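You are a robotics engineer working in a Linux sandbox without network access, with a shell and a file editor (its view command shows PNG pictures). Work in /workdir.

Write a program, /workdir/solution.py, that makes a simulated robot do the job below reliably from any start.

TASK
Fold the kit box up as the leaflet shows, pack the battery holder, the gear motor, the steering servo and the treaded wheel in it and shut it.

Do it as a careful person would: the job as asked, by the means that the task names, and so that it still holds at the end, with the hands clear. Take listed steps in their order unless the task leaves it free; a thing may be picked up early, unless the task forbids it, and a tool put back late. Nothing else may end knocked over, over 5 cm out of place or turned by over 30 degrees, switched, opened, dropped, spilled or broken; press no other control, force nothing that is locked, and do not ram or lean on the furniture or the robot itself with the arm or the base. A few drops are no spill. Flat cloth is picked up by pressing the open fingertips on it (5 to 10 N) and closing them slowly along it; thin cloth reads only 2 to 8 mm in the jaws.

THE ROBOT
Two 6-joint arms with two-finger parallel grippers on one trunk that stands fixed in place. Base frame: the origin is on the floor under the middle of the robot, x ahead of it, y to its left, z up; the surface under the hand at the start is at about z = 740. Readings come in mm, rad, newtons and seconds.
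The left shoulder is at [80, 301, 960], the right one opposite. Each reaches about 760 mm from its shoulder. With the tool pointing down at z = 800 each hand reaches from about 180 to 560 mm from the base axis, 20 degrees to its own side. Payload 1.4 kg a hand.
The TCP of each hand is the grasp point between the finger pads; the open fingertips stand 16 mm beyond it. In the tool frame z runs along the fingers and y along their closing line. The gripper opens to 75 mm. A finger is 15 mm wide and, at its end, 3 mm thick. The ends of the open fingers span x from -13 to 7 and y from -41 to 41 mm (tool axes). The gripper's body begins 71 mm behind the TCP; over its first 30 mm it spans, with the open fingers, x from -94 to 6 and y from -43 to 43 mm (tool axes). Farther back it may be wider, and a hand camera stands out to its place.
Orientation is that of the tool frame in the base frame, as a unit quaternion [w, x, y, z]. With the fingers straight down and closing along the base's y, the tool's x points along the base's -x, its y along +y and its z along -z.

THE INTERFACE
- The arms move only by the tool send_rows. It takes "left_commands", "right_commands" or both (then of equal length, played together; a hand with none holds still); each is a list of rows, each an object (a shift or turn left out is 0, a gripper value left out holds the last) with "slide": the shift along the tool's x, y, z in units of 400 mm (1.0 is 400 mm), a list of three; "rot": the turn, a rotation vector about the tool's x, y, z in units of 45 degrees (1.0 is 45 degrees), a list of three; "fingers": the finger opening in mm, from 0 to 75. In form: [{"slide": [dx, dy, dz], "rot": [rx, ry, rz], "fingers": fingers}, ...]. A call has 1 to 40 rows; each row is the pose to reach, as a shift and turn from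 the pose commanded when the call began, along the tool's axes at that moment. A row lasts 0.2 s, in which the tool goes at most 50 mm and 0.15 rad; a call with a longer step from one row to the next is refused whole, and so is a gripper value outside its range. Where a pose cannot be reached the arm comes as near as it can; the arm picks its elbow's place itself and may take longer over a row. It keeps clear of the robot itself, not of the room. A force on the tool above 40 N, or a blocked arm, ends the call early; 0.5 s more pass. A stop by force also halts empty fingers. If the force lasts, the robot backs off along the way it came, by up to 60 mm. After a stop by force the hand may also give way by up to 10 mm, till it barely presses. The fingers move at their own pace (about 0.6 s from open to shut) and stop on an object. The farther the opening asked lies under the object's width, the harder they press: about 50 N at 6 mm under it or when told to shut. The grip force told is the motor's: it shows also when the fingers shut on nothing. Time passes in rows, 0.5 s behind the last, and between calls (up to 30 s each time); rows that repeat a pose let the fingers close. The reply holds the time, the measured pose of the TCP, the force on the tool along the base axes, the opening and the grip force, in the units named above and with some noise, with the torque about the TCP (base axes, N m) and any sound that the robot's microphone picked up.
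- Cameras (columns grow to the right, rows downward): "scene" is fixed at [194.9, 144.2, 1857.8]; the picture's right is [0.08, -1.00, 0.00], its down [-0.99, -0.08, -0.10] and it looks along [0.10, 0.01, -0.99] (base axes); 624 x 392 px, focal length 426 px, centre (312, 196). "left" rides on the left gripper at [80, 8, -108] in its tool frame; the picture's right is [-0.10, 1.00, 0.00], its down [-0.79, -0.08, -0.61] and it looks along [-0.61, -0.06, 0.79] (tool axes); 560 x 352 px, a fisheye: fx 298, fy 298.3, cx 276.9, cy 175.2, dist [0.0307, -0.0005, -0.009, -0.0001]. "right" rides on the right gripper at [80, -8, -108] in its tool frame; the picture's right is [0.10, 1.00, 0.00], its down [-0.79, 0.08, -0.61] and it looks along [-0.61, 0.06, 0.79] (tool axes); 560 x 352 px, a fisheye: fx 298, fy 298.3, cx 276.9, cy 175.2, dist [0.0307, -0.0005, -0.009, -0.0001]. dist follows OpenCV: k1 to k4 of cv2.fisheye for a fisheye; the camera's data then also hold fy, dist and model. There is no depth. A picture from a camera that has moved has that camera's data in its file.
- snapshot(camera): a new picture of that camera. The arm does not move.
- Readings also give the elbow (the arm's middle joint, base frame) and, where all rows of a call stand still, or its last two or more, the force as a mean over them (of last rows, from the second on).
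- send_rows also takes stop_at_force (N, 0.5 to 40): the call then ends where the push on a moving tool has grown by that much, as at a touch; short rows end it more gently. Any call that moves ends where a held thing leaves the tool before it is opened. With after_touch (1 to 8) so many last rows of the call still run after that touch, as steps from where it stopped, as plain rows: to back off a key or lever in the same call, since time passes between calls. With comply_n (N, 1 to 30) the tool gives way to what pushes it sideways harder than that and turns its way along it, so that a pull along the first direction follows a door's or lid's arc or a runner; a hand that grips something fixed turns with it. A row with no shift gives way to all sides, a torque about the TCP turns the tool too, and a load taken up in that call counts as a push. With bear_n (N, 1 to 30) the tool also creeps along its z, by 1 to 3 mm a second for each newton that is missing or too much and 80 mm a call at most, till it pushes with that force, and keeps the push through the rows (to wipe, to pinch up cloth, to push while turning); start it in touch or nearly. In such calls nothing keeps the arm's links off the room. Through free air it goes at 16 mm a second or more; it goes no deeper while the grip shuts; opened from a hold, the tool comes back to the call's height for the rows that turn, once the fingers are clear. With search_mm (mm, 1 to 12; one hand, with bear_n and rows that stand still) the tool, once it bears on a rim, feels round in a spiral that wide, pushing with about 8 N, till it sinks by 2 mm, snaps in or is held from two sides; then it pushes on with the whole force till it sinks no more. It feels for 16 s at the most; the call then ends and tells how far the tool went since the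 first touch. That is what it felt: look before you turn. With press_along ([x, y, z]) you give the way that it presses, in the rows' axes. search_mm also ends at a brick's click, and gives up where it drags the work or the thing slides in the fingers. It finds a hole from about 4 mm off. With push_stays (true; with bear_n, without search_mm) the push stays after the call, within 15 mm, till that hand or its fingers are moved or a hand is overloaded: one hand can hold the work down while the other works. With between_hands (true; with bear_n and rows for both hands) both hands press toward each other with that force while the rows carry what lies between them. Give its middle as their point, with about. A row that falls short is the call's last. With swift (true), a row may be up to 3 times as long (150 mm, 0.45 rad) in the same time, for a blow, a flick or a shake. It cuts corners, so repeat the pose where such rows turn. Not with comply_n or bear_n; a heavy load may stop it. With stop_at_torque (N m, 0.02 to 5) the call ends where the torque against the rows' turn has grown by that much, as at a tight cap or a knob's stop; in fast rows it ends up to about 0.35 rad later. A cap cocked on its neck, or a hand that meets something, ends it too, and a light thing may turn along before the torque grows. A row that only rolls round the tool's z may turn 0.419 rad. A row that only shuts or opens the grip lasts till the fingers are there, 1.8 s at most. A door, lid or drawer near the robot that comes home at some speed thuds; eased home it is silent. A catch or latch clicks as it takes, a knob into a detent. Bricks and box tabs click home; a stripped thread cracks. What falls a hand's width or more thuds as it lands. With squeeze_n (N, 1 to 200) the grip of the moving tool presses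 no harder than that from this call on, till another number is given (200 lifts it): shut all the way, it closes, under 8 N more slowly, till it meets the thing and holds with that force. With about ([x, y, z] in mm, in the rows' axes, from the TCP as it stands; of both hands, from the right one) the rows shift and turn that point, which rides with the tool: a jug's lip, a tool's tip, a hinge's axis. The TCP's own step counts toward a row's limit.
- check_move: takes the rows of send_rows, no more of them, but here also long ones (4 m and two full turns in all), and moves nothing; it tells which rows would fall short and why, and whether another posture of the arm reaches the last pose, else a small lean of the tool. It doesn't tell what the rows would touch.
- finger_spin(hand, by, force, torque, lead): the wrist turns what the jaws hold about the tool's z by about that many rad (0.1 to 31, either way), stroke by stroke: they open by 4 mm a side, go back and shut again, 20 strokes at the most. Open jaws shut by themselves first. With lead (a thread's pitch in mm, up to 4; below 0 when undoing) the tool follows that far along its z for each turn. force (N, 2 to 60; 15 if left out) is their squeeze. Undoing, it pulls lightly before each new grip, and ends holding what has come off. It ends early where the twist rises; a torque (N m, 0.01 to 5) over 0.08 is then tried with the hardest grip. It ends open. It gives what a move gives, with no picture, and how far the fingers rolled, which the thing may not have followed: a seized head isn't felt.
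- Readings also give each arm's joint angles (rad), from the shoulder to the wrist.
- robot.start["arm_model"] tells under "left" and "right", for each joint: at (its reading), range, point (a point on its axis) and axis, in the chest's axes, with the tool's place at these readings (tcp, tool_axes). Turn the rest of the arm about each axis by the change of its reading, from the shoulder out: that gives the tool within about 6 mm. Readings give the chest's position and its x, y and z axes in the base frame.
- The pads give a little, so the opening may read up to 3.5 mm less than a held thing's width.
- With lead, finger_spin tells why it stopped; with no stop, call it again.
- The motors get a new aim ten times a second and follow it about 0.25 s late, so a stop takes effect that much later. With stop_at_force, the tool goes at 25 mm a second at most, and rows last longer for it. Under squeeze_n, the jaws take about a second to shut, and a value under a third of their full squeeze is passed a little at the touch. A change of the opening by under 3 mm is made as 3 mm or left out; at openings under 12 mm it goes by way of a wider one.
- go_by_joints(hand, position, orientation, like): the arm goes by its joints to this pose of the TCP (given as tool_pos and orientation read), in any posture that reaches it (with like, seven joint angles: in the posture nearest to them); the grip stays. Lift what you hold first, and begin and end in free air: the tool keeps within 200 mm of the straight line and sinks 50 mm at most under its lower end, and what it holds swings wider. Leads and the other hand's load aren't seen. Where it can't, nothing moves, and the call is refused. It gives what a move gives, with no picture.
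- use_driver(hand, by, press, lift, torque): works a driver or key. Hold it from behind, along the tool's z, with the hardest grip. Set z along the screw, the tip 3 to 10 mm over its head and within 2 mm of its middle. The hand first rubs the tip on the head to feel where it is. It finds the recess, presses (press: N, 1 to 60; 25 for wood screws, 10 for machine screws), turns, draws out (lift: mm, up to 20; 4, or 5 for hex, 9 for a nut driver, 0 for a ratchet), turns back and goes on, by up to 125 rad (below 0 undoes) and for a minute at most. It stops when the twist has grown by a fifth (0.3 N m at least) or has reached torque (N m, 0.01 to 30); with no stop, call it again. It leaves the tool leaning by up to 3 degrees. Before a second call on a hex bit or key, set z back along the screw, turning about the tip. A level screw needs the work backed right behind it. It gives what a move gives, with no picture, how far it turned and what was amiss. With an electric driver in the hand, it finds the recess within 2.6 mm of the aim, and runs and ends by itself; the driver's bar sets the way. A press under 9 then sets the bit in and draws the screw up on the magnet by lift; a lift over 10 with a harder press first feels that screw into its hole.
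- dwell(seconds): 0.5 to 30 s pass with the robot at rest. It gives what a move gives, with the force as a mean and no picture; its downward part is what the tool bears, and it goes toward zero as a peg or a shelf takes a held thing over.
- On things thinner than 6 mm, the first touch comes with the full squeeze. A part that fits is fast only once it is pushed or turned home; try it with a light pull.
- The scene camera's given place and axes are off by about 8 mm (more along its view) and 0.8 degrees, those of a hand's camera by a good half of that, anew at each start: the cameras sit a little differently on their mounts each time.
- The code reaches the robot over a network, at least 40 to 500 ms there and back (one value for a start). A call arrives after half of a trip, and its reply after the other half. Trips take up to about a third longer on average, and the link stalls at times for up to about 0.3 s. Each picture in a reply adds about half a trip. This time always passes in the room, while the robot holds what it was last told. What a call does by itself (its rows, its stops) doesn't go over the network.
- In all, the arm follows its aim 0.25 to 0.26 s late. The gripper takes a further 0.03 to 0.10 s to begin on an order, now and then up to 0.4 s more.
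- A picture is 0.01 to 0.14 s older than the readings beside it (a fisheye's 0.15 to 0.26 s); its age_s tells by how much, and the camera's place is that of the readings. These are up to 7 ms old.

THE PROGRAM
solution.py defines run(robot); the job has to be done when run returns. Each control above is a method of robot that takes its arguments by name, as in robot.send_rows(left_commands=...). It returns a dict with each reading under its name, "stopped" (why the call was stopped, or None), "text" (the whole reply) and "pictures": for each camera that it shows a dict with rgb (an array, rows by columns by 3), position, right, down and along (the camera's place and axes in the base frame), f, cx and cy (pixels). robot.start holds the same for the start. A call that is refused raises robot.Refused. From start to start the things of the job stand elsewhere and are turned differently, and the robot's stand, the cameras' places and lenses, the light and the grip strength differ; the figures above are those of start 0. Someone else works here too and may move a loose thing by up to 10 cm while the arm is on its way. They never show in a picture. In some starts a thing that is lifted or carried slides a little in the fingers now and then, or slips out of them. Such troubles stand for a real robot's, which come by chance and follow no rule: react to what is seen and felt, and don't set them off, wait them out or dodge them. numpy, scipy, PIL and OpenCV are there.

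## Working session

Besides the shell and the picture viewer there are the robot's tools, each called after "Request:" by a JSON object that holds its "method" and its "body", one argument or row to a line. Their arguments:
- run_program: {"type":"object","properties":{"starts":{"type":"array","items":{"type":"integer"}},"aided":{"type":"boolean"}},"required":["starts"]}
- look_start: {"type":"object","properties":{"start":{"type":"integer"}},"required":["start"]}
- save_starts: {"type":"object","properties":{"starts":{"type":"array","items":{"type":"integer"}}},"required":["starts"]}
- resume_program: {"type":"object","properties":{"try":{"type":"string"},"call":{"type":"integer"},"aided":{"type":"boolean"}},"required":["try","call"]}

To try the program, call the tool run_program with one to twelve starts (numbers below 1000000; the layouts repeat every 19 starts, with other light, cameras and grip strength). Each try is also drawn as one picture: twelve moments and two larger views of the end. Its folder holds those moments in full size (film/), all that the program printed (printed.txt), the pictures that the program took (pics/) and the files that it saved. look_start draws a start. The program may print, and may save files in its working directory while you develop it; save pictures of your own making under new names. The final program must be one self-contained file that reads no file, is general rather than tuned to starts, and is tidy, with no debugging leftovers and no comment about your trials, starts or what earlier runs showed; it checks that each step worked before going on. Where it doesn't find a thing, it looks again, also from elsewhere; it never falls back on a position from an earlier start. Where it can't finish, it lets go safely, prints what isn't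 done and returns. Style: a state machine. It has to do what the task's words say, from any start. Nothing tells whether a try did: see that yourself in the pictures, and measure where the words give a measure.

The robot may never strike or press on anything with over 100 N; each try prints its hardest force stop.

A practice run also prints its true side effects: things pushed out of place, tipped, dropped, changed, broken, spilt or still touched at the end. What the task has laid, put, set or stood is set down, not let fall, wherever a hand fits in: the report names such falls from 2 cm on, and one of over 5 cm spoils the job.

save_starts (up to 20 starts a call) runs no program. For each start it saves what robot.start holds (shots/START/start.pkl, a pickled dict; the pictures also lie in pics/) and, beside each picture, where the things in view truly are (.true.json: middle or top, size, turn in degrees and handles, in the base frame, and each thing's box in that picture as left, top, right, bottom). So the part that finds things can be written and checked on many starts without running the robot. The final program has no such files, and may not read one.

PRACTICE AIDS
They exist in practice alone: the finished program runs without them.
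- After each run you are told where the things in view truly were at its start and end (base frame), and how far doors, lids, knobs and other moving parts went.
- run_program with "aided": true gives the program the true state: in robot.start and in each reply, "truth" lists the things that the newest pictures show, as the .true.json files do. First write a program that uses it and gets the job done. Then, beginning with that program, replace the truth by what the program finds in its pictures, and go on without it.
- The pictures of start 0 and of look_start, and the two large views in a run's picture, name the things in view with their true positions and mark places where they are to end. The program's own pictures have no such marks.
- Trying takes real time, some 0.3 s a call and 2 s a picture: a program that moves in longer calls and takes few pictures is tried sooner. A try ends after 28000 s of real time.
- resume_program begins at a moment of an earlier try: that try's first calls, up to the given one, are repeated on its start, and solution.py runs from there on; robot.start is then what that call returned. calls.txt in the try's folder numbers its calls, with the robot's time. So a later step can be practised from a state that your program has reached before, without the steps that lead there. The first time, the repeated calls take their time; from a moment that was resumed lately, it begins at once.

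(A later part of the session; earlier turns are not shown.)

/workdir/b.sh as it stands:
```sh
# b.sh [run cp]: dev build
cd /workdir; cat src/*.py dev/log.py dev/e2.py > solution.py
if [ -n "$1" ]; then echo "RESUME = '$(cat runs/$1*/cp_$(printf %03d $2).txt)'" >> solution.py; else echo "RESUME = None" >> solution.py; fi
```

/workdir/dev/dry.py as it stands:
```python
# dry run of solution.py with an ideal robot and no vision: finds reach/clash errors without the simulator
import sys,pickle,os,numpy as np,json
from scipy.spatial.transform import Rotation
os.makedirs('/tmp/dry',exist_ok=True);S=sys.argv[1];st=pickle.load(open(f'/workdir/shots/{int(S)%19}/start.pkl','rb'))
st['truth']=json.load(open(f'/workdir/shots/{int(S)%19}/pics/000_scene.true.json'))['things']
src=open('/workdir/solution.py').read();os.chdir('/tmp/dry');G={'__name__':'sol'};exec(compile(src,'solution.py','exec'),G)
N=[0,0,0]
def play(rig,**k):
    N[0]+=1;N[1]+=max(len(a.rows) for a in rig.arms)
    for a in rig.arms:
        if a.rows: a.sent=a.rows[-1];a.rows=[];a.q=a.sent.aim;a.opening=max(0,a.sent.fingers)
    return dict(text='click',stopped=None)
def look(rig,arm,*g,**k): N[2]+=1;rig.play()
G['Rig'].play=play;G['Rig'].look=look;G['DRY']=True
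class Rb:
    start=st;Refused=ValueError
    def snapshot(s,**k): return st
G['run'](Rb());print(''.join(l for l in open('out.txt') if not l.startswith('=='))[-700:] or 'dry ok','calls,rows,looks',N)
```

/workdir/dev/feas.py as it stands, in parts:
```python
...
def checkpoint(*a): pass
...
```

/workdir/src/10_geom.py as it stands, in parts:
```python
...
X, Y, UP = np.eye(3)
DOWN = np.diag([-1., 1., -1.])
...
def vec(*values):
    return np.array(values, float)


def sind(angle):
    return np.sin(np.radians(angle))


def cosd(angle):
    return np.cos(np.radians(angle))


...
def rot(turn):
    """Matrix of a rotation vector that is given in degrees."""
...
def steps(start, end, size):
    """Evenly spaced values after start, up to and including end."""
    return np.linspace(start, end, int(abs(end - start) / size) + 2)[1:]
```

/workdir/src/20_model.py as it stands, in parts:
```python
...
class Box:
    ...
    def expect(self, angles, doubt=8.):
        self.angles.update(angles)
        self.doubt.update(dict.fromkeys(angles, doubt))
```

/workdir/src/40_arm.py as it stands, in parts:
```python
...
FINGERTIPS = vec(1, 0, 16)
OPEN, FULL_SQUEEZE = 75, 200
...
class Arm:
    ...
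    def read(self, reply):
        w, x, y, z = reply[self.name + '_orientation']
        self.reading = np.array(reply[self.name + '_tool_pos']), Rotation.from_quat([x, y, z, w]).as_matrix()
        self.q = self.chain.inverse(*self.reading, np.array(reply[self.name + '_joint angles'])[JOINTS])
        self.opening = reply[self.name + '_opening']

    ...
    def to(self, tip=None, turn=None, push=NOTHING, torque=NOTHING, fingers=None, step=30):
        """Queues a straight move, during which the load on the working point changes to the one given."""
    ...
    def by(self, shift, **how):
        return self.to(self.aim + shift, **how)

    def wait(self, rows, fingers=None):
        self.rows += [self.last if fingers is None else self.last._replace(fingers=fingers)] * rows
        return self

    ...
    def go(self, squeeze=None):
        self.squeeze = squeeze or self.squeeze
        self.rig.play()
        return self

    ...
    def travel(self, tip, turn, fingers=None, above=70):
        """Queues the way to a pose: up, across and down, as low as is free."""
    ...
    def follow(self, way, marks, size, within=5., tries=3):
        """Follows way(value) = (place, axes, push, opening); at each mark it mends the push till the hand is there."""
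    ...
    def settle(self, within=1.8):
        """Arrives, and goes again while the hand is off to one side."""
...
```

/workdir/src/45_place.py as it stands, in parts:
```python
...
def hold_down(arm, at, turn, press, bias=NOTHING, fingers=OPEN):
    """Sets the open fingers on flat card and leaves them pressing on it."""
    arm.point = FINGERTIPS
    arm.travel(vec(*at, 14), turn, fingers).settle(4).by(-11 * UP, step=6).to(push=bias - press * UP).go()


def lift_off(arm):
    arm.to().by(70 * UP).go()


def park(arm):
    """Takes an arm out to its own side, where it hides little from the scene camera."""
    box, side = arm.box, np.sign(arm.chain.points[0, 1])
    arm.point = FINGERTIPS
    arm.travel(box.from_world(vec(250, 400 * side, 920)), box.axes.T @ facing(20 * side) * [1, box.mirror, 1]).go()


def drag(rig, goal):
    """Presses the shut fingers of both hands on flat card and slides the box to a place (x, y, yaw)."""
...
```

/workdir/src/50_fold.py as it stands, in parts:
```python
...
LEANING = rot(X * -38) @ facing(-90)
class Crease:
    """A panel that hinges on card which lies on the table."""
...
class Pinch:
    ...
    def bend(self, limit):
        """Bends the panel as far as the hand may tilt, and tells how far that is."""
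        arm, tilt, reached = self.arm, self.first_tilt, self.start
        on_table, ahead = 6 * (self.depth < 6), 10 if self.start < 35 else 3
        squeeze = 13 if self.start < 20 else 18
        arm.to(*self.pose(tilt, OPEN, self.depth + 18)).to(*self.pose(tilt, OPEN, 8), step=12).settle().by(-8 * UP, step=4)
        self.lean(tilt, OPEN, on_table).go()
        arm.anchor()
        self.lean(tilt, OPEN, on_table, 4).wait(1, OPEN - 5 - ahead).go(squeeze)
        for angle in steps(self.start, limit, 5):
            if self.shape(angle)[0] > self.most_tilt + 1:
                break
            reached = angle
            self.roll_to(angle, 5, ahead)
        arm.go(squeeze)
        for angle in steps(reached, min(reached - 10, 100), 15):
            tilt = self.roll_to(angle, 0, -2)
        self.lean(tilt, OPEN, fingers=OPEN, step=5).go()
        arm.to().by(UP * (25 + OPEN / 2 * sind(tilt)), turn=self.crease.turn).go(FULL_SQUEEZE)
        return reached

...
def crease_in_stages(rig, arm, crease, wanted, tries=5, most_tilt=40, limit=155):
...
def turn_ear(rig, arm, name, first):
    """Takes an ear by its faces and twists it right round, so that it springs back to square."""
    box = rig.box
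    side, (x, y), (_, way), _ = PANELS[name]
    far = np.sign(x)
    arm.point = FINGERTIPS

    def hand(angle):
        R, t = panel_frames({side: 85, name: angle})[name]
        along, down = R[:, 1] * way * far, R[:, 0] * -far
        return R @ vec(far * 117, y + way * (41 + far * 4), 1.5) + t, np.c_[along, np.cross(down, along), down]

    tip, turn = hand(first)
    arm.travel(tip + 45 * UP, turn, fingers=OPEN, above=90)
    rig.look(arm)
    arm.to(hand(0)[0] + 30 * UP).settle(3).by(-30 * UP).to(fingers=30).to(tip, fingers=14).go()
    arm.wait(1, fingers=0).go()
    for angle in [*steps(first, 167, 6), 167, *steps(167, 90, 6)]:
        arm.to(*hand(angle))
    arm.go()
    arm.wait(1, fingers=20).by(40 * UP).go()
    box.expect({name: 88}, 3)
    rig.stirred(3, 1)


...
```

```bash
cd /workdir
python3 - <<'E'
s=open('/workdir/src/50_fold.py').read()
s=s.replace('''    for angle in [*steps(first, 167, 6), 167, *steps(167, 90, 6)]:''','''    for angle in [*steps(first, 171, 6), *[171] * 35, *steps(171, 95, 6)]:''')
s=s.replace('''        arm.go(squeeze)
        for angle in steps(reached''','''        arm.wait(25 if reached > 140 else 0).go(squeeze)
        for angle in steps(reached''')
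open('/workdir/src/50_fold.py','w').write(s)
E
cat > src/60_lid.py <<'E'
# ---------------------------------------------------------------- the lid

def ray(angle):
    return vec(0, cosd(angle), sind(angle))


def pitched(tilt):
    """Tool axes with the hand leaning toward the box's front by this angle."""
    return rot(X * tilt) @ DOWN


def on_lid(back, lid, along=153.):
    """A point on the lid's middle line; along is measured from its hinge."""
    return vec(0, 81.6, 1.5) + ray(back) * 47.9 + ray(back + lid) * along


def between(table, stage):
    return [np.interp(stage, range(len(table)), column) for column in zip(*table)]


# The angles of the back wall, the lid and the flap, and the pull along the lid.
BACK_LIFT = [(0, 0, 75, 0), (0, 0, 100, 0), (12, 18, 68, 2), (42, 18, 35, 6), (78, 8, 6, 3), (42, 8, 45, 0)]


def raise_back(rig, arm):
    """Pulls the lid up by its flap till the back wall stands; it then springs back halfway."""
    arm.point = FINGERTIPS

    def hand(stage):
        back, lid, flap, pull = between(BACK_LIFT, stage)
        return on_lid(back, lid) + ray(back + lid + flap) * 13, pitched(back + lid + flap - 90), ray(back + lid + 15) * pull, 0

    tip, turn = hand(0)[:2]
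    arm.travel(tip + vec(0, 20, 45), turn, fingers=50)
    rig.look(arm)
    hold_down(arm.other, (0, 0), pitched(30), 25, -2 * Y, fingers=0)
    arm.to(tip + 10 * Y).to(tip, fingers=12, step=4).wait(2, fingers=0).go()
    arm.follow(hand, range(len(BACK_LIFT)), .15, 8, 2)
    arm.wait(2, fingers=40).by(45 * UP).go()
    rig.box.expect({'back': 38, 'lid': 8, 'flap': 50})


# The angles of the back wall and the lid, the leading fingertip's place along the lid, the tilt, push and opening.
LID_PUSH = [(25, 0, 110, -52, 0, 0), (55, 10, 105, -48, 1, 0), (80, 22, 90, -40, 2, 0), (86, 45, 75, -32, 2.5, 40),
            (87, 73.5, 66, -30, 2.5, OPEN)]


def lower_lid(rig):
    """One hand stops the box from sliding, the other pushes the lid over till the flap hangs above the front wall."""
    rear, fore = rig.rear, rig.fore
    rear.point = fore.point = FINGERTIPS

    def hand(stage):
        back, lid, along, tilt, push, opening = between(LID_PUSH, stage)
        finger = on_lid(back, lid, along) + ray(back + lid - 90) * 2
        return finger + ray(tilt) * (opening / 2 + 2), pitched(tilt), ray(back + lid + 75) * push, opening

    fore.travel(vec(0, -100, 33), pitched(60), fingers=0).to(vec(0, -85, 33), step=8)
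    tip, turn = hand(0)[:2]
    rear.travel(tip + vec(0, 70, 10), turn, fingers=0, above=120).to(tip).go()
    rear.follow(hand, [0, 2, 4], .15, 3)
    rig.box.expect({'back': 87, 'lid': 73.5}, 4)


def tuck_flap(rig):
    """The upper finger bends the flap in till the lower one meets the front wall, then drags it down behind that."""
    rear, fore = rig.rear, rig.fore
    tilt, opening, squeeze = 69, 45, 12

    def hand(flap):
        return on_lid(90, 70.5) + ray(160.5 + flap) * 26 + ray(70.5 + flap) * 1.5 - ray(tilt) * opening / 2

    fore.by(-50 * Y).to(hand(20) - 40 * Y, pitched(tilt), fingers=opening).to(hand(20)).settle(3)
    checkpoint(rig, 'before tuck')
    for flap in steps(20, 104, 7):
        push = np.interp(flap, [50, 100], [0, 6.5])
        fore.to(hand(flap), push=ray(-20) * push)
        rear.to(push=vec(0, -max(push, 1.5), -2))
    rig.play()
    fore.to(push=vec(0, squeeze, -2)).wait(1)
    rear.to(push=vec(0, -squeeze, -2)).go()
    fore.by(-22 * UP, push=vec(0, squeeze, -9), step=4).wait(2)
    rear.wait(2).by(vec(0, -2, -6), turn=pitched(-21), step=1.5).go()
    fore.to().by(-40 * Y)
    rear.to(push=-2 * UP).go()
    checkpoint(rig, 'tucked')


def press_lid(rig):
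    rear, fore = rig.rear, rig.fore
    fore.by(65 * UP, turn=pitched(40), fingers=0).to(vec(0, -55, 90)).to(vec(0, -55, 51), push=-5 * UP, step=6)
    fore.to(push=-18 * UP).wait(10).go()
    rear.to().by(vec(0, 8, 0)).by(60 * UP).go()
    fore.to().by(10 * UP, step=3).by(50 * UP).go()
    rig.box.expect({'back': 88, 'lid': 90, 'flap': 88}, 3)


E
cat > dev/e2.py <<'E'
def main(robot, rig):
    L, R = rig.arms; box = rig.box
    park(R)
    hold_down(L, (0, 265), LEANING, 22)
    for n in '-+': turn_ear(rig, R, 'back ear' + n, 20)
    park(R); lift_off(L)
    checkpoint(rig, 'ears')
    drag(rig, (405, -90, 0)); park(R)
    for name, at, out, yaw, limit in ('flap', (20, 282.5), Y, 0, 85), ('wing+', (82.5, 220), X, -90, 178), ('wing-', (-82.5, 220), -X, -90, 178):
        crease_in_stages(rig, L, Crease(box, name, at, out, 38.7, yaw), 90, 2, 38, limit)
    raise_back(rig, L)
    lift_off(R)
    checkpoint(rig, 'raised')
    lower_lid(rig); tuck_flap(rig); press_lid(rig)
    R.wait(40).go()
E
sh b.sh 062 165; python3 dev/dry.py 3 | tail -8
```

```text
    raise_back(rig, L)
    arm.follow(hand, range(len(BACK_LIFT)), .15, 8, 2)
    self.to(tip, turn, push + extra, fingers=fingers)
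    aim = self.solve(tip0 + shift * share, rot(swing * share) @ turn0, self.last.aim)
    raise NoWay('a pose is beyond the joints of the %s arm' % self.name)
sol.NoWay: a pose is beyond the joints of the left arm

 calls,rows,looks [75, 918, 15]
```

```bash
cd /workdir && wc -l src/*.py dev/e2.py dev/log.py && cat src/60_lid.py && cat dev/e2.py
```

```text
   73 src/10_geom.py
   99 src/20_model.py
  186 src/30_vision.py
  378 src/40_arm.py
   67 src/45_place.py
  222 src/50_fold.py
   97 src/60_lid.py
   15 dev/e2.py
   78 dev/log.py
 1215 total
# ---------------------------------------------------------------- the lid

def ray(angle):
    return vec(0, cosd(angle), sind(angle))


def pitched(tilt):
    """Tool axes with the hand leaning toward the box's front by this angle."""
    return rot(X * tilt) @ DOWN


def on_lid(back, lid, along=153.):
    """A point on the lid's middle line; along is measured from its hinge."""
    return vec(0, 81.6, 1.5) + ray(back) * 47.9 + ray(back + lid) * along


def between(table, stage):
    return [np.interp(stage, range(len(table)), column) for column in zip(*table)]


# The angles of the back wall, the lid and the flap, and the pull along the lid.
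BACK_LIFT = [(0, 0, 75, 0), (0, 0, 100, 0), (12, 18, 68, 2), (42, 18, 35, 6), (78, 8, 6, 3), (42, 8, 45, 0)]


def raise_back(rig, arm):
    """Pulls the lid up by its flap till the back wall stands; it then springs back halfway."""
    arm.point = FINGERTIPS

    def hand(stage):
        back, lid, flap, pull = between(BACK_LIFT, stage)
        return on_lid(back, lid) + ray(back + lid + flap) * 13, pitched(back + lid + flap - 90), ray(back + lid + 15) * pull, 0

    tip, turn = hand(0)[:2]
    arm.travel(tip + vec(0, 20, 45), turn, fingers=50)
    rig.look(arm)
    hold_down(arm.other, (0, 0), pitched(30), 25, -2 * Y, fingers=0)
    arm.to(tip + 10 * Y).to(tip, fingers=12, step=4).wait(2, fingers=0).go()
    arm.follow(hand, range(len(BACK_LIFT)), .15, 8, 2)
    arm.wait(2, fingers=40).by(45 * UP).go()
    rig.box.expect({'back': 38, 'lid': 8, 'flap': 50})


# The angles of the back wall and the lid, the leading fingertip's place along the lid, the tilt, push and opening.
LID_PUSH = [(25, 0, 110, -52, 0, 0), (55, 10, 105, -48, 1, 0), (80, 22, 90, -40, 2, 0), (86, 45, 75, -32, 2.5, 40),
            (87, 73.5, 66, -30, 2.5, OPEN)]


def lower_lid(rig):
    """One hand stops the box from sliding, the other pushes the lid over till the flap hangs above the front wall."""
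    rear, fore = rig.rear, rig.fore
    rear.point = fore.point = FINGERTIPS

    def hand(stage):
        back, lid, along, tilt, push, opening = between(LID_PUSH, stage)
        finger = on_lid(back, lid, along) + ray(back + lid - 90) * 2
        return finger + ray(tilt) * (opening / 2 + 2), pitched(tilt), ray(back + lid + 75) * push, opening

    fore.travel(vec(0, -100, 33), pitched(60), fingers=0).to(vec(0, -85, 33), step=8)
    tip, turn = hand(0)[:2]
    rear.travel(tip + vec(0, 70, 10), turn, fingers=0, above=120).to(tip).go()
    rear.follow(hand, [0, 2, 4], .15, 3)
    rig.box.expect({'back': 87, 'lid': 73.5}, 4)


def tuck_flap(rig):
    """The upper finger bends the flap in till the lower one meets the front wall, then drags it down behind that."""
    rear, fore = rig.rear, rig.fore
    tilt, opening, squeeze = 69, 45, 12

    def hand(flap):
        return on_lid(90, 70.5) + ray(160.5 + flap) * 26 + ray(70.5 + flap) * 1.5 - ray(tilt) * opening / 2

    fore.by(-50 * Y).to(hand(20) - 40 * Y, pitched(tilt), fingers=opening).to(hand(20)).settle(3)
    checkpoint(rig, 'before tuck')
    for flap in steps(20, 104, 7):
        push = np.interp(flap, [50, 100], [0, 6.5])
        fore.to(hand(flap), push=ray(-20) * push)
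        rear.to(push=vec(0, -max(push, 1.5), -2))
    rig.play()
    fore.to(push=vec(0, squeeze, -2)).wait(1)
    rear.to(push=vec(0, -squeeze, -2)).go()
    fore.by(-22 * UP, push=vec(0, squeeze, -9), step=4).wait(2)
    rear.wait(2).by(vec(0, -2, -6), turn=pitched(-21), step=1.5).go()
    fore.to().by(-40 * Y)
    rear.to(push=-2 * UP).go()
    checkpoint(rig, 'tucked')


def press_lid(rig):
    rear, fore = rig.rear, rig.fore
    fore.by(65 * UP, turn=pitched(40), fingers=0).to(vec(0, -55, 90)).to(vec(0, -55, 51), push=-5 * UP, step=6)
    fore.to(push=-18 * UP).wait(10).go()
    rear.to().by(vec(0, 8, 0)).by(60 * UP).go()
    fore.to().by(10 * UP, step=3).by(50 * UP).go()
    rig.box.expect({'back': 88, 'lid': 90, 'flap': 88}, 3)


def main(robot, rig):
    L, R = rig.arms; box = rig.box
    park(R)
    hold_down(L, (0, 265), LEANING, 22)
    for n in '-+': turn_ear(rig, R, 'back ear' + n, 20)
    park(R); lift_off(L)
    checkpoint(rig, 'ears')
    drag(rig, (405, -90, 0)); park(R)
    for name, at, out, yaw, limit in ('flap', (20, 282.5), Y, 0, 85), ('wing+', (82.5, 220), X, -90, 178), ('wing-', (-82.5, 220), -X, -90, 178):
        crease_in_stages(rig, L, Crease(box, name, at, out, 38.7, yaw), 90, 2, 38, limit)
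    raise_back(rig, L)
    lift_off(R)
    checkpoint(rig, 'raised')
    lower_lid(rig); tuck_flap(rig); press_lid(rig)
    R.wait(40).go()
```

```bash
cd /workdir && cat src/10_geom.py src/20_model.py src/40_arm.py
```

```text
"""Folds a mailer box from its flat blank, packs four parts in it and shuts it.

The arms work in the box's frame: its origin is the middle of the box's floor on the table, y runs toward
the lid and x away from the robot. Lengths are in mm, forces in N and crease angles in degrees.
"""
import re
from collections import namedtuple
from functools import cached_property
from itertools import product

import cv2
import numpy as np
from scipy.linalg import block_diag
from scipy.optimize import least_squares
from scipy.spatial.transform import Rotation

X, Y, UP = np.eye(3)
DOWN = np.diag([-1., 1., -1.])
NOTHING = np.zeros(3)


class Trouble(Exception):
    """A step did not work out."""


class NoWay(Trouble):
    """A planned move is out of reach or would meet something; none of it has been sent."""


def vec(*values):
    return np.array(values, float)


def sind(angle):
    return np.sin(np.radians(angle))


def cosd(angle):
    return np.cos(np.radians(angle))


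def atand(y, x):
    return np.degrees(np.arctan2(y, x))


def norm(v):
    return np.linalg.norm(v, axis=-1)


def rot(turn):
    """Matrix of a rotation vector that is given in degrees."""
    angle = np.sqrt(np.dot(turn, turn))
    if angle < 1e-10:
        return np.eye(3)
    x, y, z = np.asarray(turn) / angle
    K = np.array([[0, -z, y], [z, 0, -x], [-y, x, 0]])
    return np.eye(3) + sind(angle) * K + (1 - cosd(angle)) * K @ K


def unrot(R):
    return np.degrees(Rotation.from_matrix(R).as_rotvec())


def nearest_rotation(columns):
    u, _, v = np.linalg.svd(np.array(columns, float).T)
    return u @ v


def steps(start, end, size):
    """Evenly spaced values after start, up to and including end."""
    return np.linspace(start, end, int(abs(end - start) / size) + 2)[1:]


# ---------------------------------------------------------------- the box

def _mirrored(half):
    return half + [(-x, y) for x, y in half[::-1]]


# name: (parent, a point of the crease, direction away from it, outline), as the blank lies flat
PANELS = {
    'floor': (None, (0, 0), (0, 0), _mirrored([(86.5, -81.6), (86.5, 81.6)])),
    'front': ('floor', (0, -81.6), (0, -1), _mirrored([(86.5, -129.5), (86.5, -81.6)])),
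    'top': ('front', (0, -129.5), (0, -1), _mirrored([(83, -136.6), (83, -129.5)])),
    'inner': ('top', (0, -136.6), (0, -1), _mirrored([(30, -180.5), (32, -183.5), (62, -183.5), (64, -180.5),
                                                      (81, -180.5), (83, -136.6)])),
    'back': ('floor', (0, 81.6), (0, 1), _mirrored([(86.5, 81.6), (86.5, 129.5)])),
    'lid': ('back', (0, 129.5), (0, 1), _mirrored([(82.5, 129.5), (82.5, 282.5)])),
    'flap': ('lid', (0, 282.5), (0, 1), _mirrored([(75.7, 282.5), (65.7, 321.5)])),
}
for _s, _n in ((1, '+'), (-1, '-')):
    for _name, _parent, _at, _out, _outline in (
            ('side', 'floor', (86.5, 0), (1, 0), [(86.5, -78.2), (134, -78.2), (134, 78.2), (86.5, 78.2)]),
            ('front ear', 'side' + _n, (110, -78.2), (0, -1),
             [(88.5, -78.2), (88.5, -136.5), (121.5, -136.5), (131.8, -117.5), (131.8, -78.2)]),
            ('back ear', 'side' + _n, (110, 78.2), (0, 1),
             [(88.5, 78.2), (131.8, 78.2), (131.8, 115), (121.5, 133.4), (88.5, 133.4)]),
            ('wing', 'lid', (82.5, 215), (1, 0),
             [(82.5, 135), (95, 140.5), (110, 155.7), (121, 181), (121, 260), (82.5, 274.7)])):
        PANELS[_name + _n] = (_parent, (_s * _at[0], _at[1]), (_s * _out[0], _out[1]),
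                              [(_s * x, y) for x, y in _outline[::_s]])
NAMES = list(PANELS)
SLOT = [(29.3, -76.1), (29.3, -71.8), (65.3, -71.8), (65.3, -76.1)]


def panel_frames(angles):
    """Turn and shift of each panel, from the flat blank to the box with these crease angles."""
    frames = {}
    for name, (parent, at, out, _) in PANELS.items():
        if parent is None:
            frames[name] = np.eye(3), np.zeros(3)
            continue
        R, t = frames[parent]
        pivot = np.array([*at, 1.5])
        Q = rot(vec(out[1], -out[0], 0) * angles.get(name, 0))
        frames[name] = R @ Q, t + R @ (pivot - Q @ pivot)
    return frames


def _rim_points(outlines, spacing):
    """Points along outlines, with their outward normals (none at a corner) and the number of their outline."""
    points, normals, owner = [], [], []
    for i, outline in enumerate(outlines):
        for a, b in zip(np.array(outline, float), np.roll(outline, -1, 0)):
            length = norm(b - a)
            n = max(1, round(length / spacing))
            for k in range(n):
                points.append([*(a + (b - a) * k / n), 1.5])
                normals.append(np.array([b[1] - a[1], a[0] - b[0], 0]) / length * (k > 0))
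                owner.append(i)
    return np.array(points), np.array(normals), np.array(owner)


RIM, RIM_OUT, RIM_PANEL = _rim_points([PANELS[name][3] for name in NAMES], 4)
SLOT_RIM, SLOT_OUT, _ = _rim_points([[(s * x, y) for x, y in SLOT[::s]] for s in (1, -1)], 1.5)


def folded(angles, points=RIM, owner=RIM_PANEL):
    frames = panel_frames(angles)
    R = np.array([frames[n][0] for n in NAMES])[owner]
    return np.einsum('nij,nj->ni', R, points) + np.array([frames[n][1] for n in NAMES])[owner]


def sprung_back(angle):
    """Where a crease comes to rest after it has been bent this far."""
    return max(0., .57 * (angle - 12.5))


class Box:
    """What is known of the box: its place, its crease angles and how sure these are."""

    def __init__(self):
        self.origin, self.yaw, self.mirror = vec(0, 0, 740), 0., 1
        self.angles = dict.fromkeys(NAMES[1:], 0.)
        self.doubt = {}

    @property
    def axes(self):
        """A box whose lid lies to the right has a mirrored frame, so the same moves serve with the arms swapped."""
        return rot(UP * self.yaw) * [self.mirror, 1, 1]

    def to_world(self, points):
        return points @ self.axes.T + self.origin

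    def from_world(self, points):
        return (points - self.origin) @ self.axes

    def expect(self, angles, doubt=8.):
        self.angles.update(angles)
        self.doubt.update(dict.fromkeys(angles, doubt))


# ---------------------------------------------------------------- moving

JOINTS = [0, 1, 3, 4, 5, 6]
STIFFNESS = vec(80, 80, 80, 10, 10, 10) * 1000      # N mm per rad
FRICTION_LAG = np.radians([.25, .6, .4, .3, .4, .3])
USUAL_POSTURE = vec(.6, .8, 1.6, .75, 1.57, 0)
FINGERTIPS = vec(1, 0, 16)
OPEN, FULL_SQUEEZE = 75, 200
# Balls round the hand (x, y, z, radius in the tool frame); the first four ride on the fingers.
HAND_BALLS = np.array([[1, 2, 10, 6], [1, -2, 10, 6], [-10, 6, -42, 19], [-10, -6, -42, 19],
                       [-70, 30, -80, 22], [-70, -30, -80, 22], [-10, 28, -90, 22], [-10, -28, -90, 22],
                       [95, 0, -112, 22], [37, 0, -111, 12], [-46, 0, -132, 35.]])
BALL_SPREAD = np.outer([.5, -.5, .5, -.5] + [0] * 7, Y)
RADII = np.r_[HAND_BALLS[:, 3], 48, 59, 35, 35]     # with the wrist and the forearm
PLATE_FRONT, PLATE_HEIGHT = 170, 810                # the plate that both arms stand on

Row = namedtuple('Row', 'aim lag command load fingers')


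class Chain:
    """Kinematics of one arm."""

    def __init__(self, model, chest):
        self.home, self.limits = np.array(model['at'])[JOINTS], np.array(model['range'])[JOINTS]
        self.points, axes = np.array(model['point'])[JOINTS] + chest, np.array(model['axis'])[JOINTS]
        self.axes = axes / norm(axes)[:, None]
        self.tcp, self.tool = np.array(model['tcp']) + chest, nearest_rotation(model['tool_axes'])

    def forward(self, q):
        """Place and axes of the tool, then a point and the axis of each joint."""
        R, t, points, axes = np.eye(3), np.zeros(3), [], []
        for point, axis, angle in zip(self.points, self.axes, np.degrees(q - self.home)):
            points.append(R @ point + t)
            axes.append(R @ axis)
            Q = rot(axis * angle)
            t, R = t + R @ (point - Q @ point), R @ Q
        return R @ self.tcp + t, R @ self.tool, np.array(points), np.array(axes)

    def jacobian(self, q, point=None):
        p, _, points, axes = self.forward(q)
        return np.vstack([np.cross(axes, (p if point is None else point) - points).T, axes.T])

    def margin(self, q):
        return min((q - self.limits[:, 0]).min(), (self.limits[:, 1] - q).min())

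    def inverse(self, p, R, q):
        scale = np.repeat([1 / 200, 1], 3)
        for _ in range(40):
            p1, R1, points, axes = self.forward(q)
            miss = np.r_[p - p1, np.radians(unrot(R @ R1.T))] * scale
            if miss @ miss < 1e-8:
                return q
            J = np.vstack([np.cross(axes, p1 - points).T, axes.T]) * scale[:, None]
            dq = np.linalg.solve(J.T @ J + 1e-4 * np.eye(6), J.T @ miss)
            q = q + dq * min(1, .4 / np.abs(dq).max())
        raise NoWay('a pose is out of reach')


class Arm:
    """Plans rows for one soft arm. They lead the aim by the joints' friction and by the load that is wanted."""
    carrying = False

    def __init__(self, rig, name, start):
        self.rig, self.box, self.name = rig, rig.box, name
        self.chain = Chain(start['arm_model'][name], np.array(start['chest position']))
        self.assume(np.zeros(9))
        self.read(start)
        self.commanded = self.reading
        self.sent = Row(self.q, np.zeros(6), self.q, np.zeros(6), OPEN)
        self.rows = []
        self.sag, self.friction = np.zeros(6), FRICTION_LAG
        self.point, self.squeeze = FINGERTIPS, FULL_SQUEEZE
        view, (p, R) = View(start['pictures'][name]), self.reading
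        self.mount = R.T @ (view.p - p), R.T @ view.R
        self.mount_fits = []

    def assume(self, errors):
        """Sets the hidden errors: an offset for each joint (degrees) and the tool's shift in the usual posture."""
        self.errors, self.joint_error, self.twist = errors, np.radians(errors[:6]), np.eye(3)
        self.shift = errors[6:] - self.chain.jacobian(USUAL_POSTURE)[:3] @ self.joint_error

    def read(self, reply):
        w, x, y, z = reply[self.name + '_orientation']
        self.reading = np.array(reply[self.name + '_tool_pos']), Rotation.from_quat([x, y, z, w]).as_matrix()
        self.q = self.chain.inverse(*self.reading, np.array(reply[self.name + '_joint angles'])[JOINTS])
        self.opening = reply[self.name + '_opening']

    @property
    def other(self):
        return next(arm for arm in self.rig.arms if arm is not self)

    @property
    def last(self):
        return self.rows[-1] if self.rows else self.sent

    def world_pose(self, q):
        """Where the tool truly is at these joint readings."""
        p, R = self.chain.forward(q + self.joint_error)[:2]
        return p + self.shift, self.twist @ R

    def pose(self, q=None):
        """The working point and the tool's axes in the box frame, as measured or at the given joint readings."""
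        p, R = self.world_pose(self.q if q is None else q)
        turn = self.box.axes.T @ R * [1, self.box.mirror, 1]
        return self.box.from_world(p) + turn @ self.point, turn

    @property
    def tip(self):
        return self.pose()[0]

    @property
    def aim(self):
        return self.pose(self.last.aim)[0]

    def solve(self, tip, turn, near=None):
        """Joint readings that bring the working point to a pose in the box frame."""
        p = self.box.to_world(tip - turn @ self.point) - self.shift
        R = self.twist.T @ self.box.axes @ turn * [1, self.box.mirror, 1]
        if near is None:
            bearing = np.arctan2(*(p - self.chain.points[0])[1::-1])
            roll = (bearing - np.arctan2(-R[1, 0], -R[0, 0]) + np.pi) % (2 * np.pi) - np.pi
            near = np.r_[bearing * self.chain.axes[0, 2], USUAL_POSTURE[1:5], roll * self.chain.axes[0, 2]]
        q = self.chain.inverse(p, R, near + self.joint_error) - self.joint_error
        if self.chain.margin(q) < .02:
            raise NoWay('a pose is beyond the joints of the %s arm' % self.name)
        return q

    def reaches(self, tip, turn, fingers=0):
        """Whether the arm has room to spare at this pose, so that it can also push there."""
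        try:
            q = self.solve(tip, turn)
        except NoWay:
            return False
        return self.chain.margin(q) > .08 and self.off_plate(self.balls(q, fingers)) > 15

    @staticmethod
    def off_plate(balls):
        return (norm(np.maximum([balls[:, 0] - PLATE_FRONT, abs(balls[:, 2] - PLATE_HEIGHT) - 20], 0).T) - RADII).min()

    def balls(self, q, fingers=0):
        p, R, joints, _ = self.chain.forward(q)
        forearm = [joints[3] + (joints[2] - joints[3]) * share for share in (0, .25, .5)]
        return np.vstack([p + (HAND_BALLS[:, :3] + BALL_SPREAD * fingers) @ R.T, joints[4], *forearm])

    def clearance(self, row):
        """Room between this arm and the rest of the robot, the less of what is aimed at and what is commanded."""
        gaps, other = [], self.other.last
        for q, other_q in (row.aim, other.aim), (row.command, other.command):
            mine, theirs = self.balls(q, row.fingers), self.other.balls(other_q, other.fingers)
            gaps += [(norm(mine[:, None] - theirs) - RADII[:, None] - RADII).min(), self.off_plate(mine)]
        return min(gaps)

    def add(self, aim, load, fingers):
        """Queues the command that should bring the joints to these readings under this load."""
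        last = self.last
        p, R = self.chain.forward(aim)[:2]
        lag = np.clip(last.lag + (aim - last.aim) * 4 / FRICTION_LAG, -1, 1)
        give = load @ self.chain.jacobian(aim, p + R @ (self.point * [1, self.box.mirror, 1])) / STIFFNESS
        command = np.clip(aim + lag * self.friction + self.sag + give, *(self.chain.limits + [.01, -.01]).T)
        row = Row(aim, lag, command, load, fingers)
        room = self.clearance(row)
        if room < 0 and room < self.clearance(last):
            raise NoWay('the %s arm would meet the robot' % self.name)
        self.rows += self.bridge(last.command, row)

    def bridge(self, command, row):
        """As many rows as it takes to get from a command to a row."""
        (p0, R0), (p1, R1) = self.chain.forward(command)[:2], self.chain.forward(row.command)[:2]
        count = int(max(norm(p1 - p0) / 45, norm(unrot(R1 @ R0.T)) / 7.7)) + 1
        return [row._replace(command=command + (row.command - command) * (i + 1) / count) for i in range(count)]

    def to(self, tip=None, turn=None, push=NOTHING, torque=NOTHING, fingers=None, step=30):
        """Queues a straight move, during which the load on the working point changes to the one given."""
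        first = self.last
        tip0, turn0 = self.pose(first.aim)
        shift = NOTHING if tip is None else tip - tip0
        swing = NOTHING if turn is None else unrot(turn @ turn0.T)
        load = np.r_[self.box.axes @ push, self.box.axes @ torque * self.box.mirror] - first.load
        spread = 0 if fingers is None else fingers - first.fingers
        count = max(norm(shift) / step, norm(shift) / 42 + norm(swing) / 6.3 + norm(load / [4, 4, 8, 1e3, 1e3, 1e3]))
        count = max(1, int(np.ceil(count - 1e-3)))
        for share in np.arange(1, count + 1) / count:
            aim = self.solve(tip0 + shift * share, rot(swing * share) @ turn0, self.last.aim)
            self.add(aim, first.load + load * share, first.fingers + spread * share)
        return self

    def by(self, shift, **how):
        return self.to(self.aim + shift, **how)

    def wait(self, rows, fingers=None):
        self.rows += [self.last if fingers is None else self.last._replace(fingers=fingers)] * rows
        return self

    def encode(self, rows):
        (p0, R0), poses = self.commanded, [self.chain.forward(row.command)[:2] for row in rows]
        return [dict(slide=(R0.T @ (p - p0) / 400).tolist(), rot=(unrot(R0.T @ R) / 45).tolist(),
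                     fingers=float(np.clip(row.fingers, 0, OPEN))) for row, (p, R) in zip(rows, poses)]

    def go(self, squeeze=None):
        self.squeeze = squeeze or self.squeeze
        self.rig.play()
        return self

    def sweep(self, goal, fingers):
        """Queues a move by the joints, which has to stay clear of the table and the box."""
        start = self.last.aim
        card = self.box.to_world(folded(self.box.angles))
        for share in steps(0, 1, min(1, 32 / (norm(self.balls(goal) - self.balls(start)).max() + 1))):
            q = start + (goal - start) * share
            balls = self.balls(q + self.joint_error, fingers) + self.shift
            if min(np.r_[norm(balls[:, None] - card).min(1) - RADII, balls[:, 2] - RADII - self.box.origin[2] - 22]) < 12:
                raise NoWay('the %s hand would brush the box' % self.name)
            self.add(q, np.zeros(6), fingers)

    def travel(self, tip, turn, fingers=None, above=70):
        """Queues the way to a pose: up, across and down, as low as is free."""
        fingers = self.last.fingers if fingers is None else fingers
        start, kept = self.aim, list(self.rows)
        for height in range(above, 280, 35):
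            try:
                if start[2] < height:
                    self.to(vec(*start[:2], height))
                self.sweep(self.solve(vec(*tip[:2], max(height, tip[2])), turn), fingers)
                return self.to(tip)
            except NoWay as why:
                self.rows, failure = list(kept), why
        raise failure

    def anchor(self):
        """Takes the fingers to be at their aim: under load the joint readings drift though the fingertips stay."""
        (p, R), (p1, R1) = self.world_pose(self.q), self.world_pose(self.sent.aim)
        self.shift, self.twist = self.shift + p1 - p, R1 @ R.T @ self.twist
        self.sent = self.sent._replace(aim=self.q)

    def follow(self, way, marks, size, within=5., tries=3):
        """Follows way(value) = (place, axes, push, opening); at each mark it mends the push till the hand is there."""
        extra = NOTHING
        for first, mark in zip(marks, marks[1:]):
            for values in [steps(first, mark, size)] + [[mark]] * (tries - 1):
                for tip, turn, push, fingers in map(way, values):
                    self.to(tip, turn, push + extra, fingers=fingers)
                self.go()
                p, R = self.chain.forward(self.q)[:2]
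                J = self.box.axes.T @ self.chain.jacobian(self.q, p + R @ self.point)[:3]
                extra = extra + 1.3 * np.linalg.solve(J / STIFFNESS @ J.T + 2 * np.eye(3), self.aim - self.tip)
                extra = np.clip(extra, -8, 8)
                if norm(self.aim - self.tip) < within:
                    break
            if norm(self.aim - self.tip) > within + 10:
                raise Trouble('the %s hand is held up' % self.name)
        return self

    def arrive(self):
        """Plays the queue, which ends in free air, and learns from the miss how the joints sag and stick."""
        if self.rows:
            self.wait(1).go()
            miss = np.clip(self.sent.aim - self.q, -.01, .01) * (abs(self.sent.lag) > .9)
            self.sag, self.friction = self.sag + miss * .25, np.maximum(self.friction + miss * self.sent.lag * .25, 0)
        return self

    def settle(self, within=1.8):
        """Arrives, and goes again while the hand is off to one side."""
        for _ in range(3):
            goal = self.arrive().sent
            if norm((self.tip - self.aim)[:2]) < within:
                break
            self.sent = goal._replace(aim=self.q)
            self.add(goal.aim, goal.load, goal.fingers)
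        return self


class Rig:
    """The robot with its cameras. A Kalman filter tracks the box's place and the hidden errors of both arms."""
    heard = ''

    def __init__(self, robot):
        self.robot, self.box = robot, Box()
        self.arms = [Arm(self, name, robot.start) for name in ('left', 'right')]
        self.spread = np.diag(np.r_[15, 15, 1.5, 2, [.7, 1, 1.5, 3, 1.5, 1.5, 6, 6, 4] * 2] ** 2.)

    @property
    def rear(self):
        """The arm on the lid's side."""
        return self.arms[self.box.mirror < 0]

    @property
    def fore(self):
        return self.rear.other

    def play(self):
        """Sends the queued rows of both arms together."""
        while any(arm.rows for arm in self.arms):
            count = min(40, max(len(arm.rows) for arm in self.arms))
            batch = {arm: (arm.rows + [arm.last] * count)[:count] for arm in self.arms if arm.rows}
            reply = self.robot.send_rows(squeeze_n=min(arm.squeeze for arm in batch),
                                         **{arm.name + '_commands': arm.encode(rows) for arm, rows in batch.items()})
            self.heard += reply['text']
            fell_short = 'out of reach' in reply['text'] or 'would meet' in reply['text']
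            for arm, rows in batch.items():
                arm.read(reply)
                arm.rows, arm.sent = arm.rows[count:], rows[-1]
                arm.commanded = arm.reading if reply['stopped'] or fell_short else arm.chain.forward(arm.sent.command)[:2]
                if 'left the tool' in (reply['stopped'] or '') and not arm.carrying:
                    # Card that gives way in the fingers reads like a thing that was lost.
                    row = min(count, max(1, int(re.search(r'row (\d+)', reply['text'] + ' row 40')[1])))
                    arm.rows = arm.bridge(arm.q, rows[row - 1]) + rows[row:] + arm.rows
                elif reply['stopped'] or fell_short:
                    arm.rows, arm.sent = [], Row(arm.q, np.zeros(6), arm.q, np.zeros(6), arm.sent.fingers)
                    fell_short = True
            if fell_short:
                raise Trouble('a move was cut short')

    def hand_view(self, arm):
        """A new picture from a hand, placed in the box frame, with both arms masked."""
        arm.arrive().assume(arm.errors)
        view = View(self.robot.snapshot(camera=arm.name)['pictures'][arm.name])
        view.p, view.R = arm.mount
        if arm.opening > OPEN - 2 and len(arm.mount_fits) < 9:
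            fix = fit_mount(view, OPEN)
            arm.mount_fits += [] if fix is None else [fix]
        fix = np.median(arm.mount_fits or [np.zeros(6)], 0)
        view.p, view.R = view.mount = view.p + fix[:3], rot(fix[3:]) @ view.R
        for body in hand_bodies(arm.opening):
            view.hide(body)
        p, R = arm.world_pose(arm.q)
        view.p, view.R = p + R @ view.p, R @ view.R
        p, R = arm.other.world_pose(arm.other.q)
        for body in hand_bodies(arm.other.opening):
            view.hide(p + body @ R.T, 8)
        for centre, radius in zip(arm.other.balls(arm.other.q)[8:], RADII[8:]):
            view.hide(centre + np.vstack([np.eye(3), -np.eye(3)]) * radius * 1.3, 8)
        view.p, view.R = self.box.from_world(view.p), self.box.axes.T @ view.R
        return view

    def stirred(self, shift=6., turn=2.):
        """Notes that the box may have been pushed by about this much."""
        self.spread[[0, 1, 3], [0, 1, 3]] += vec(shift, shift, turn) ** 2

    def sensitivity(self, arm):
        """How the tool's pose in the box frame depends on the filter's state."""
        box, J = self.box, arm.chain.jacobian(arm.q)
        H, first = np.zeros((6, 22)), 4 + 9 * self.arms.index(arm)
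        H[:3, :3] = -np.eye(3)
        H[:, 3] = -np.r_[np.radians(np.cross(UP, arm.world_pose(arm.q)[0] - box.origin)), UP]
        H[:, first:first + 6] = np.vstack([np.radians(J - arm.chain.jacobian(USUAL_POSTURE))[:3], J[3:]])
        H[:3, first + 6:first + 9] = np.eye(3)
        return block_diag(box.axes, box.axes * box.mirror).T @ H

    def look(self, arm, *guesses):
        """Measures the box from a hand. Guesses are other crease angles that it may have."""
        view = self.hand_view(arm)
        box, H, camera = self.box, self.sensitivity(arm), (view.p, view.R)
        pivot = box.from_world(arm.world_pose(arm.q)[0])
        wide = np.diag([25, 25, 0, 0, 0, 12])[[0, 1, 2, 5]]
        for reach, moves in ((24, np.zeros((1, 6))), (40, np.vstack([wide, -wide]))):
            prior = H @ self.spread @ H.T + np.diag(np.repeat([2., .6], 3) ** 2)
            fits = []
            for guess, move in product(({}, *guesses), moves):
                view.p, view.R = camera
                fits.append(fit_box(view, {**box.angles, **guess}, box.doubt, pivot, prior, reach, move))
            fit = min(fits, key=lambda f: f.mismatch)
            if fit.share > .7:
                break
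            self.stirred(20, 8)
        self.seen = view, fit
        if fit.share < .5 or fit.agreeing < 25:
            raise Trouble('the box does not look as it should')
        view.p, view.R, box.angles, box.doubt = fit.p, fit.R, fit.angles, fit.doubt
        gain = self.spread @ H.T @ np.linalg.inv(prior)
        change, self.spread = gain @ fit.move, self.spread - gain @ (prior - fit.spread) @ gain.T
        box.origin, box.yaw = box.origin + change[:3], box.yaw + change[3]
        for each, errors in zip(self.arms, change[4:].reshape(2, 9)):
            each.assume(each.errors + errors)
        (p, R), seen = arm.world_pose(arm.q), box.axes @ fit.R @ view.mount[1].T
        arm.shift, arm.twist = arm.shift + box.to_world(fit.p) - seen @ view.mount[0] - p, seen @ R.T
        return view
```

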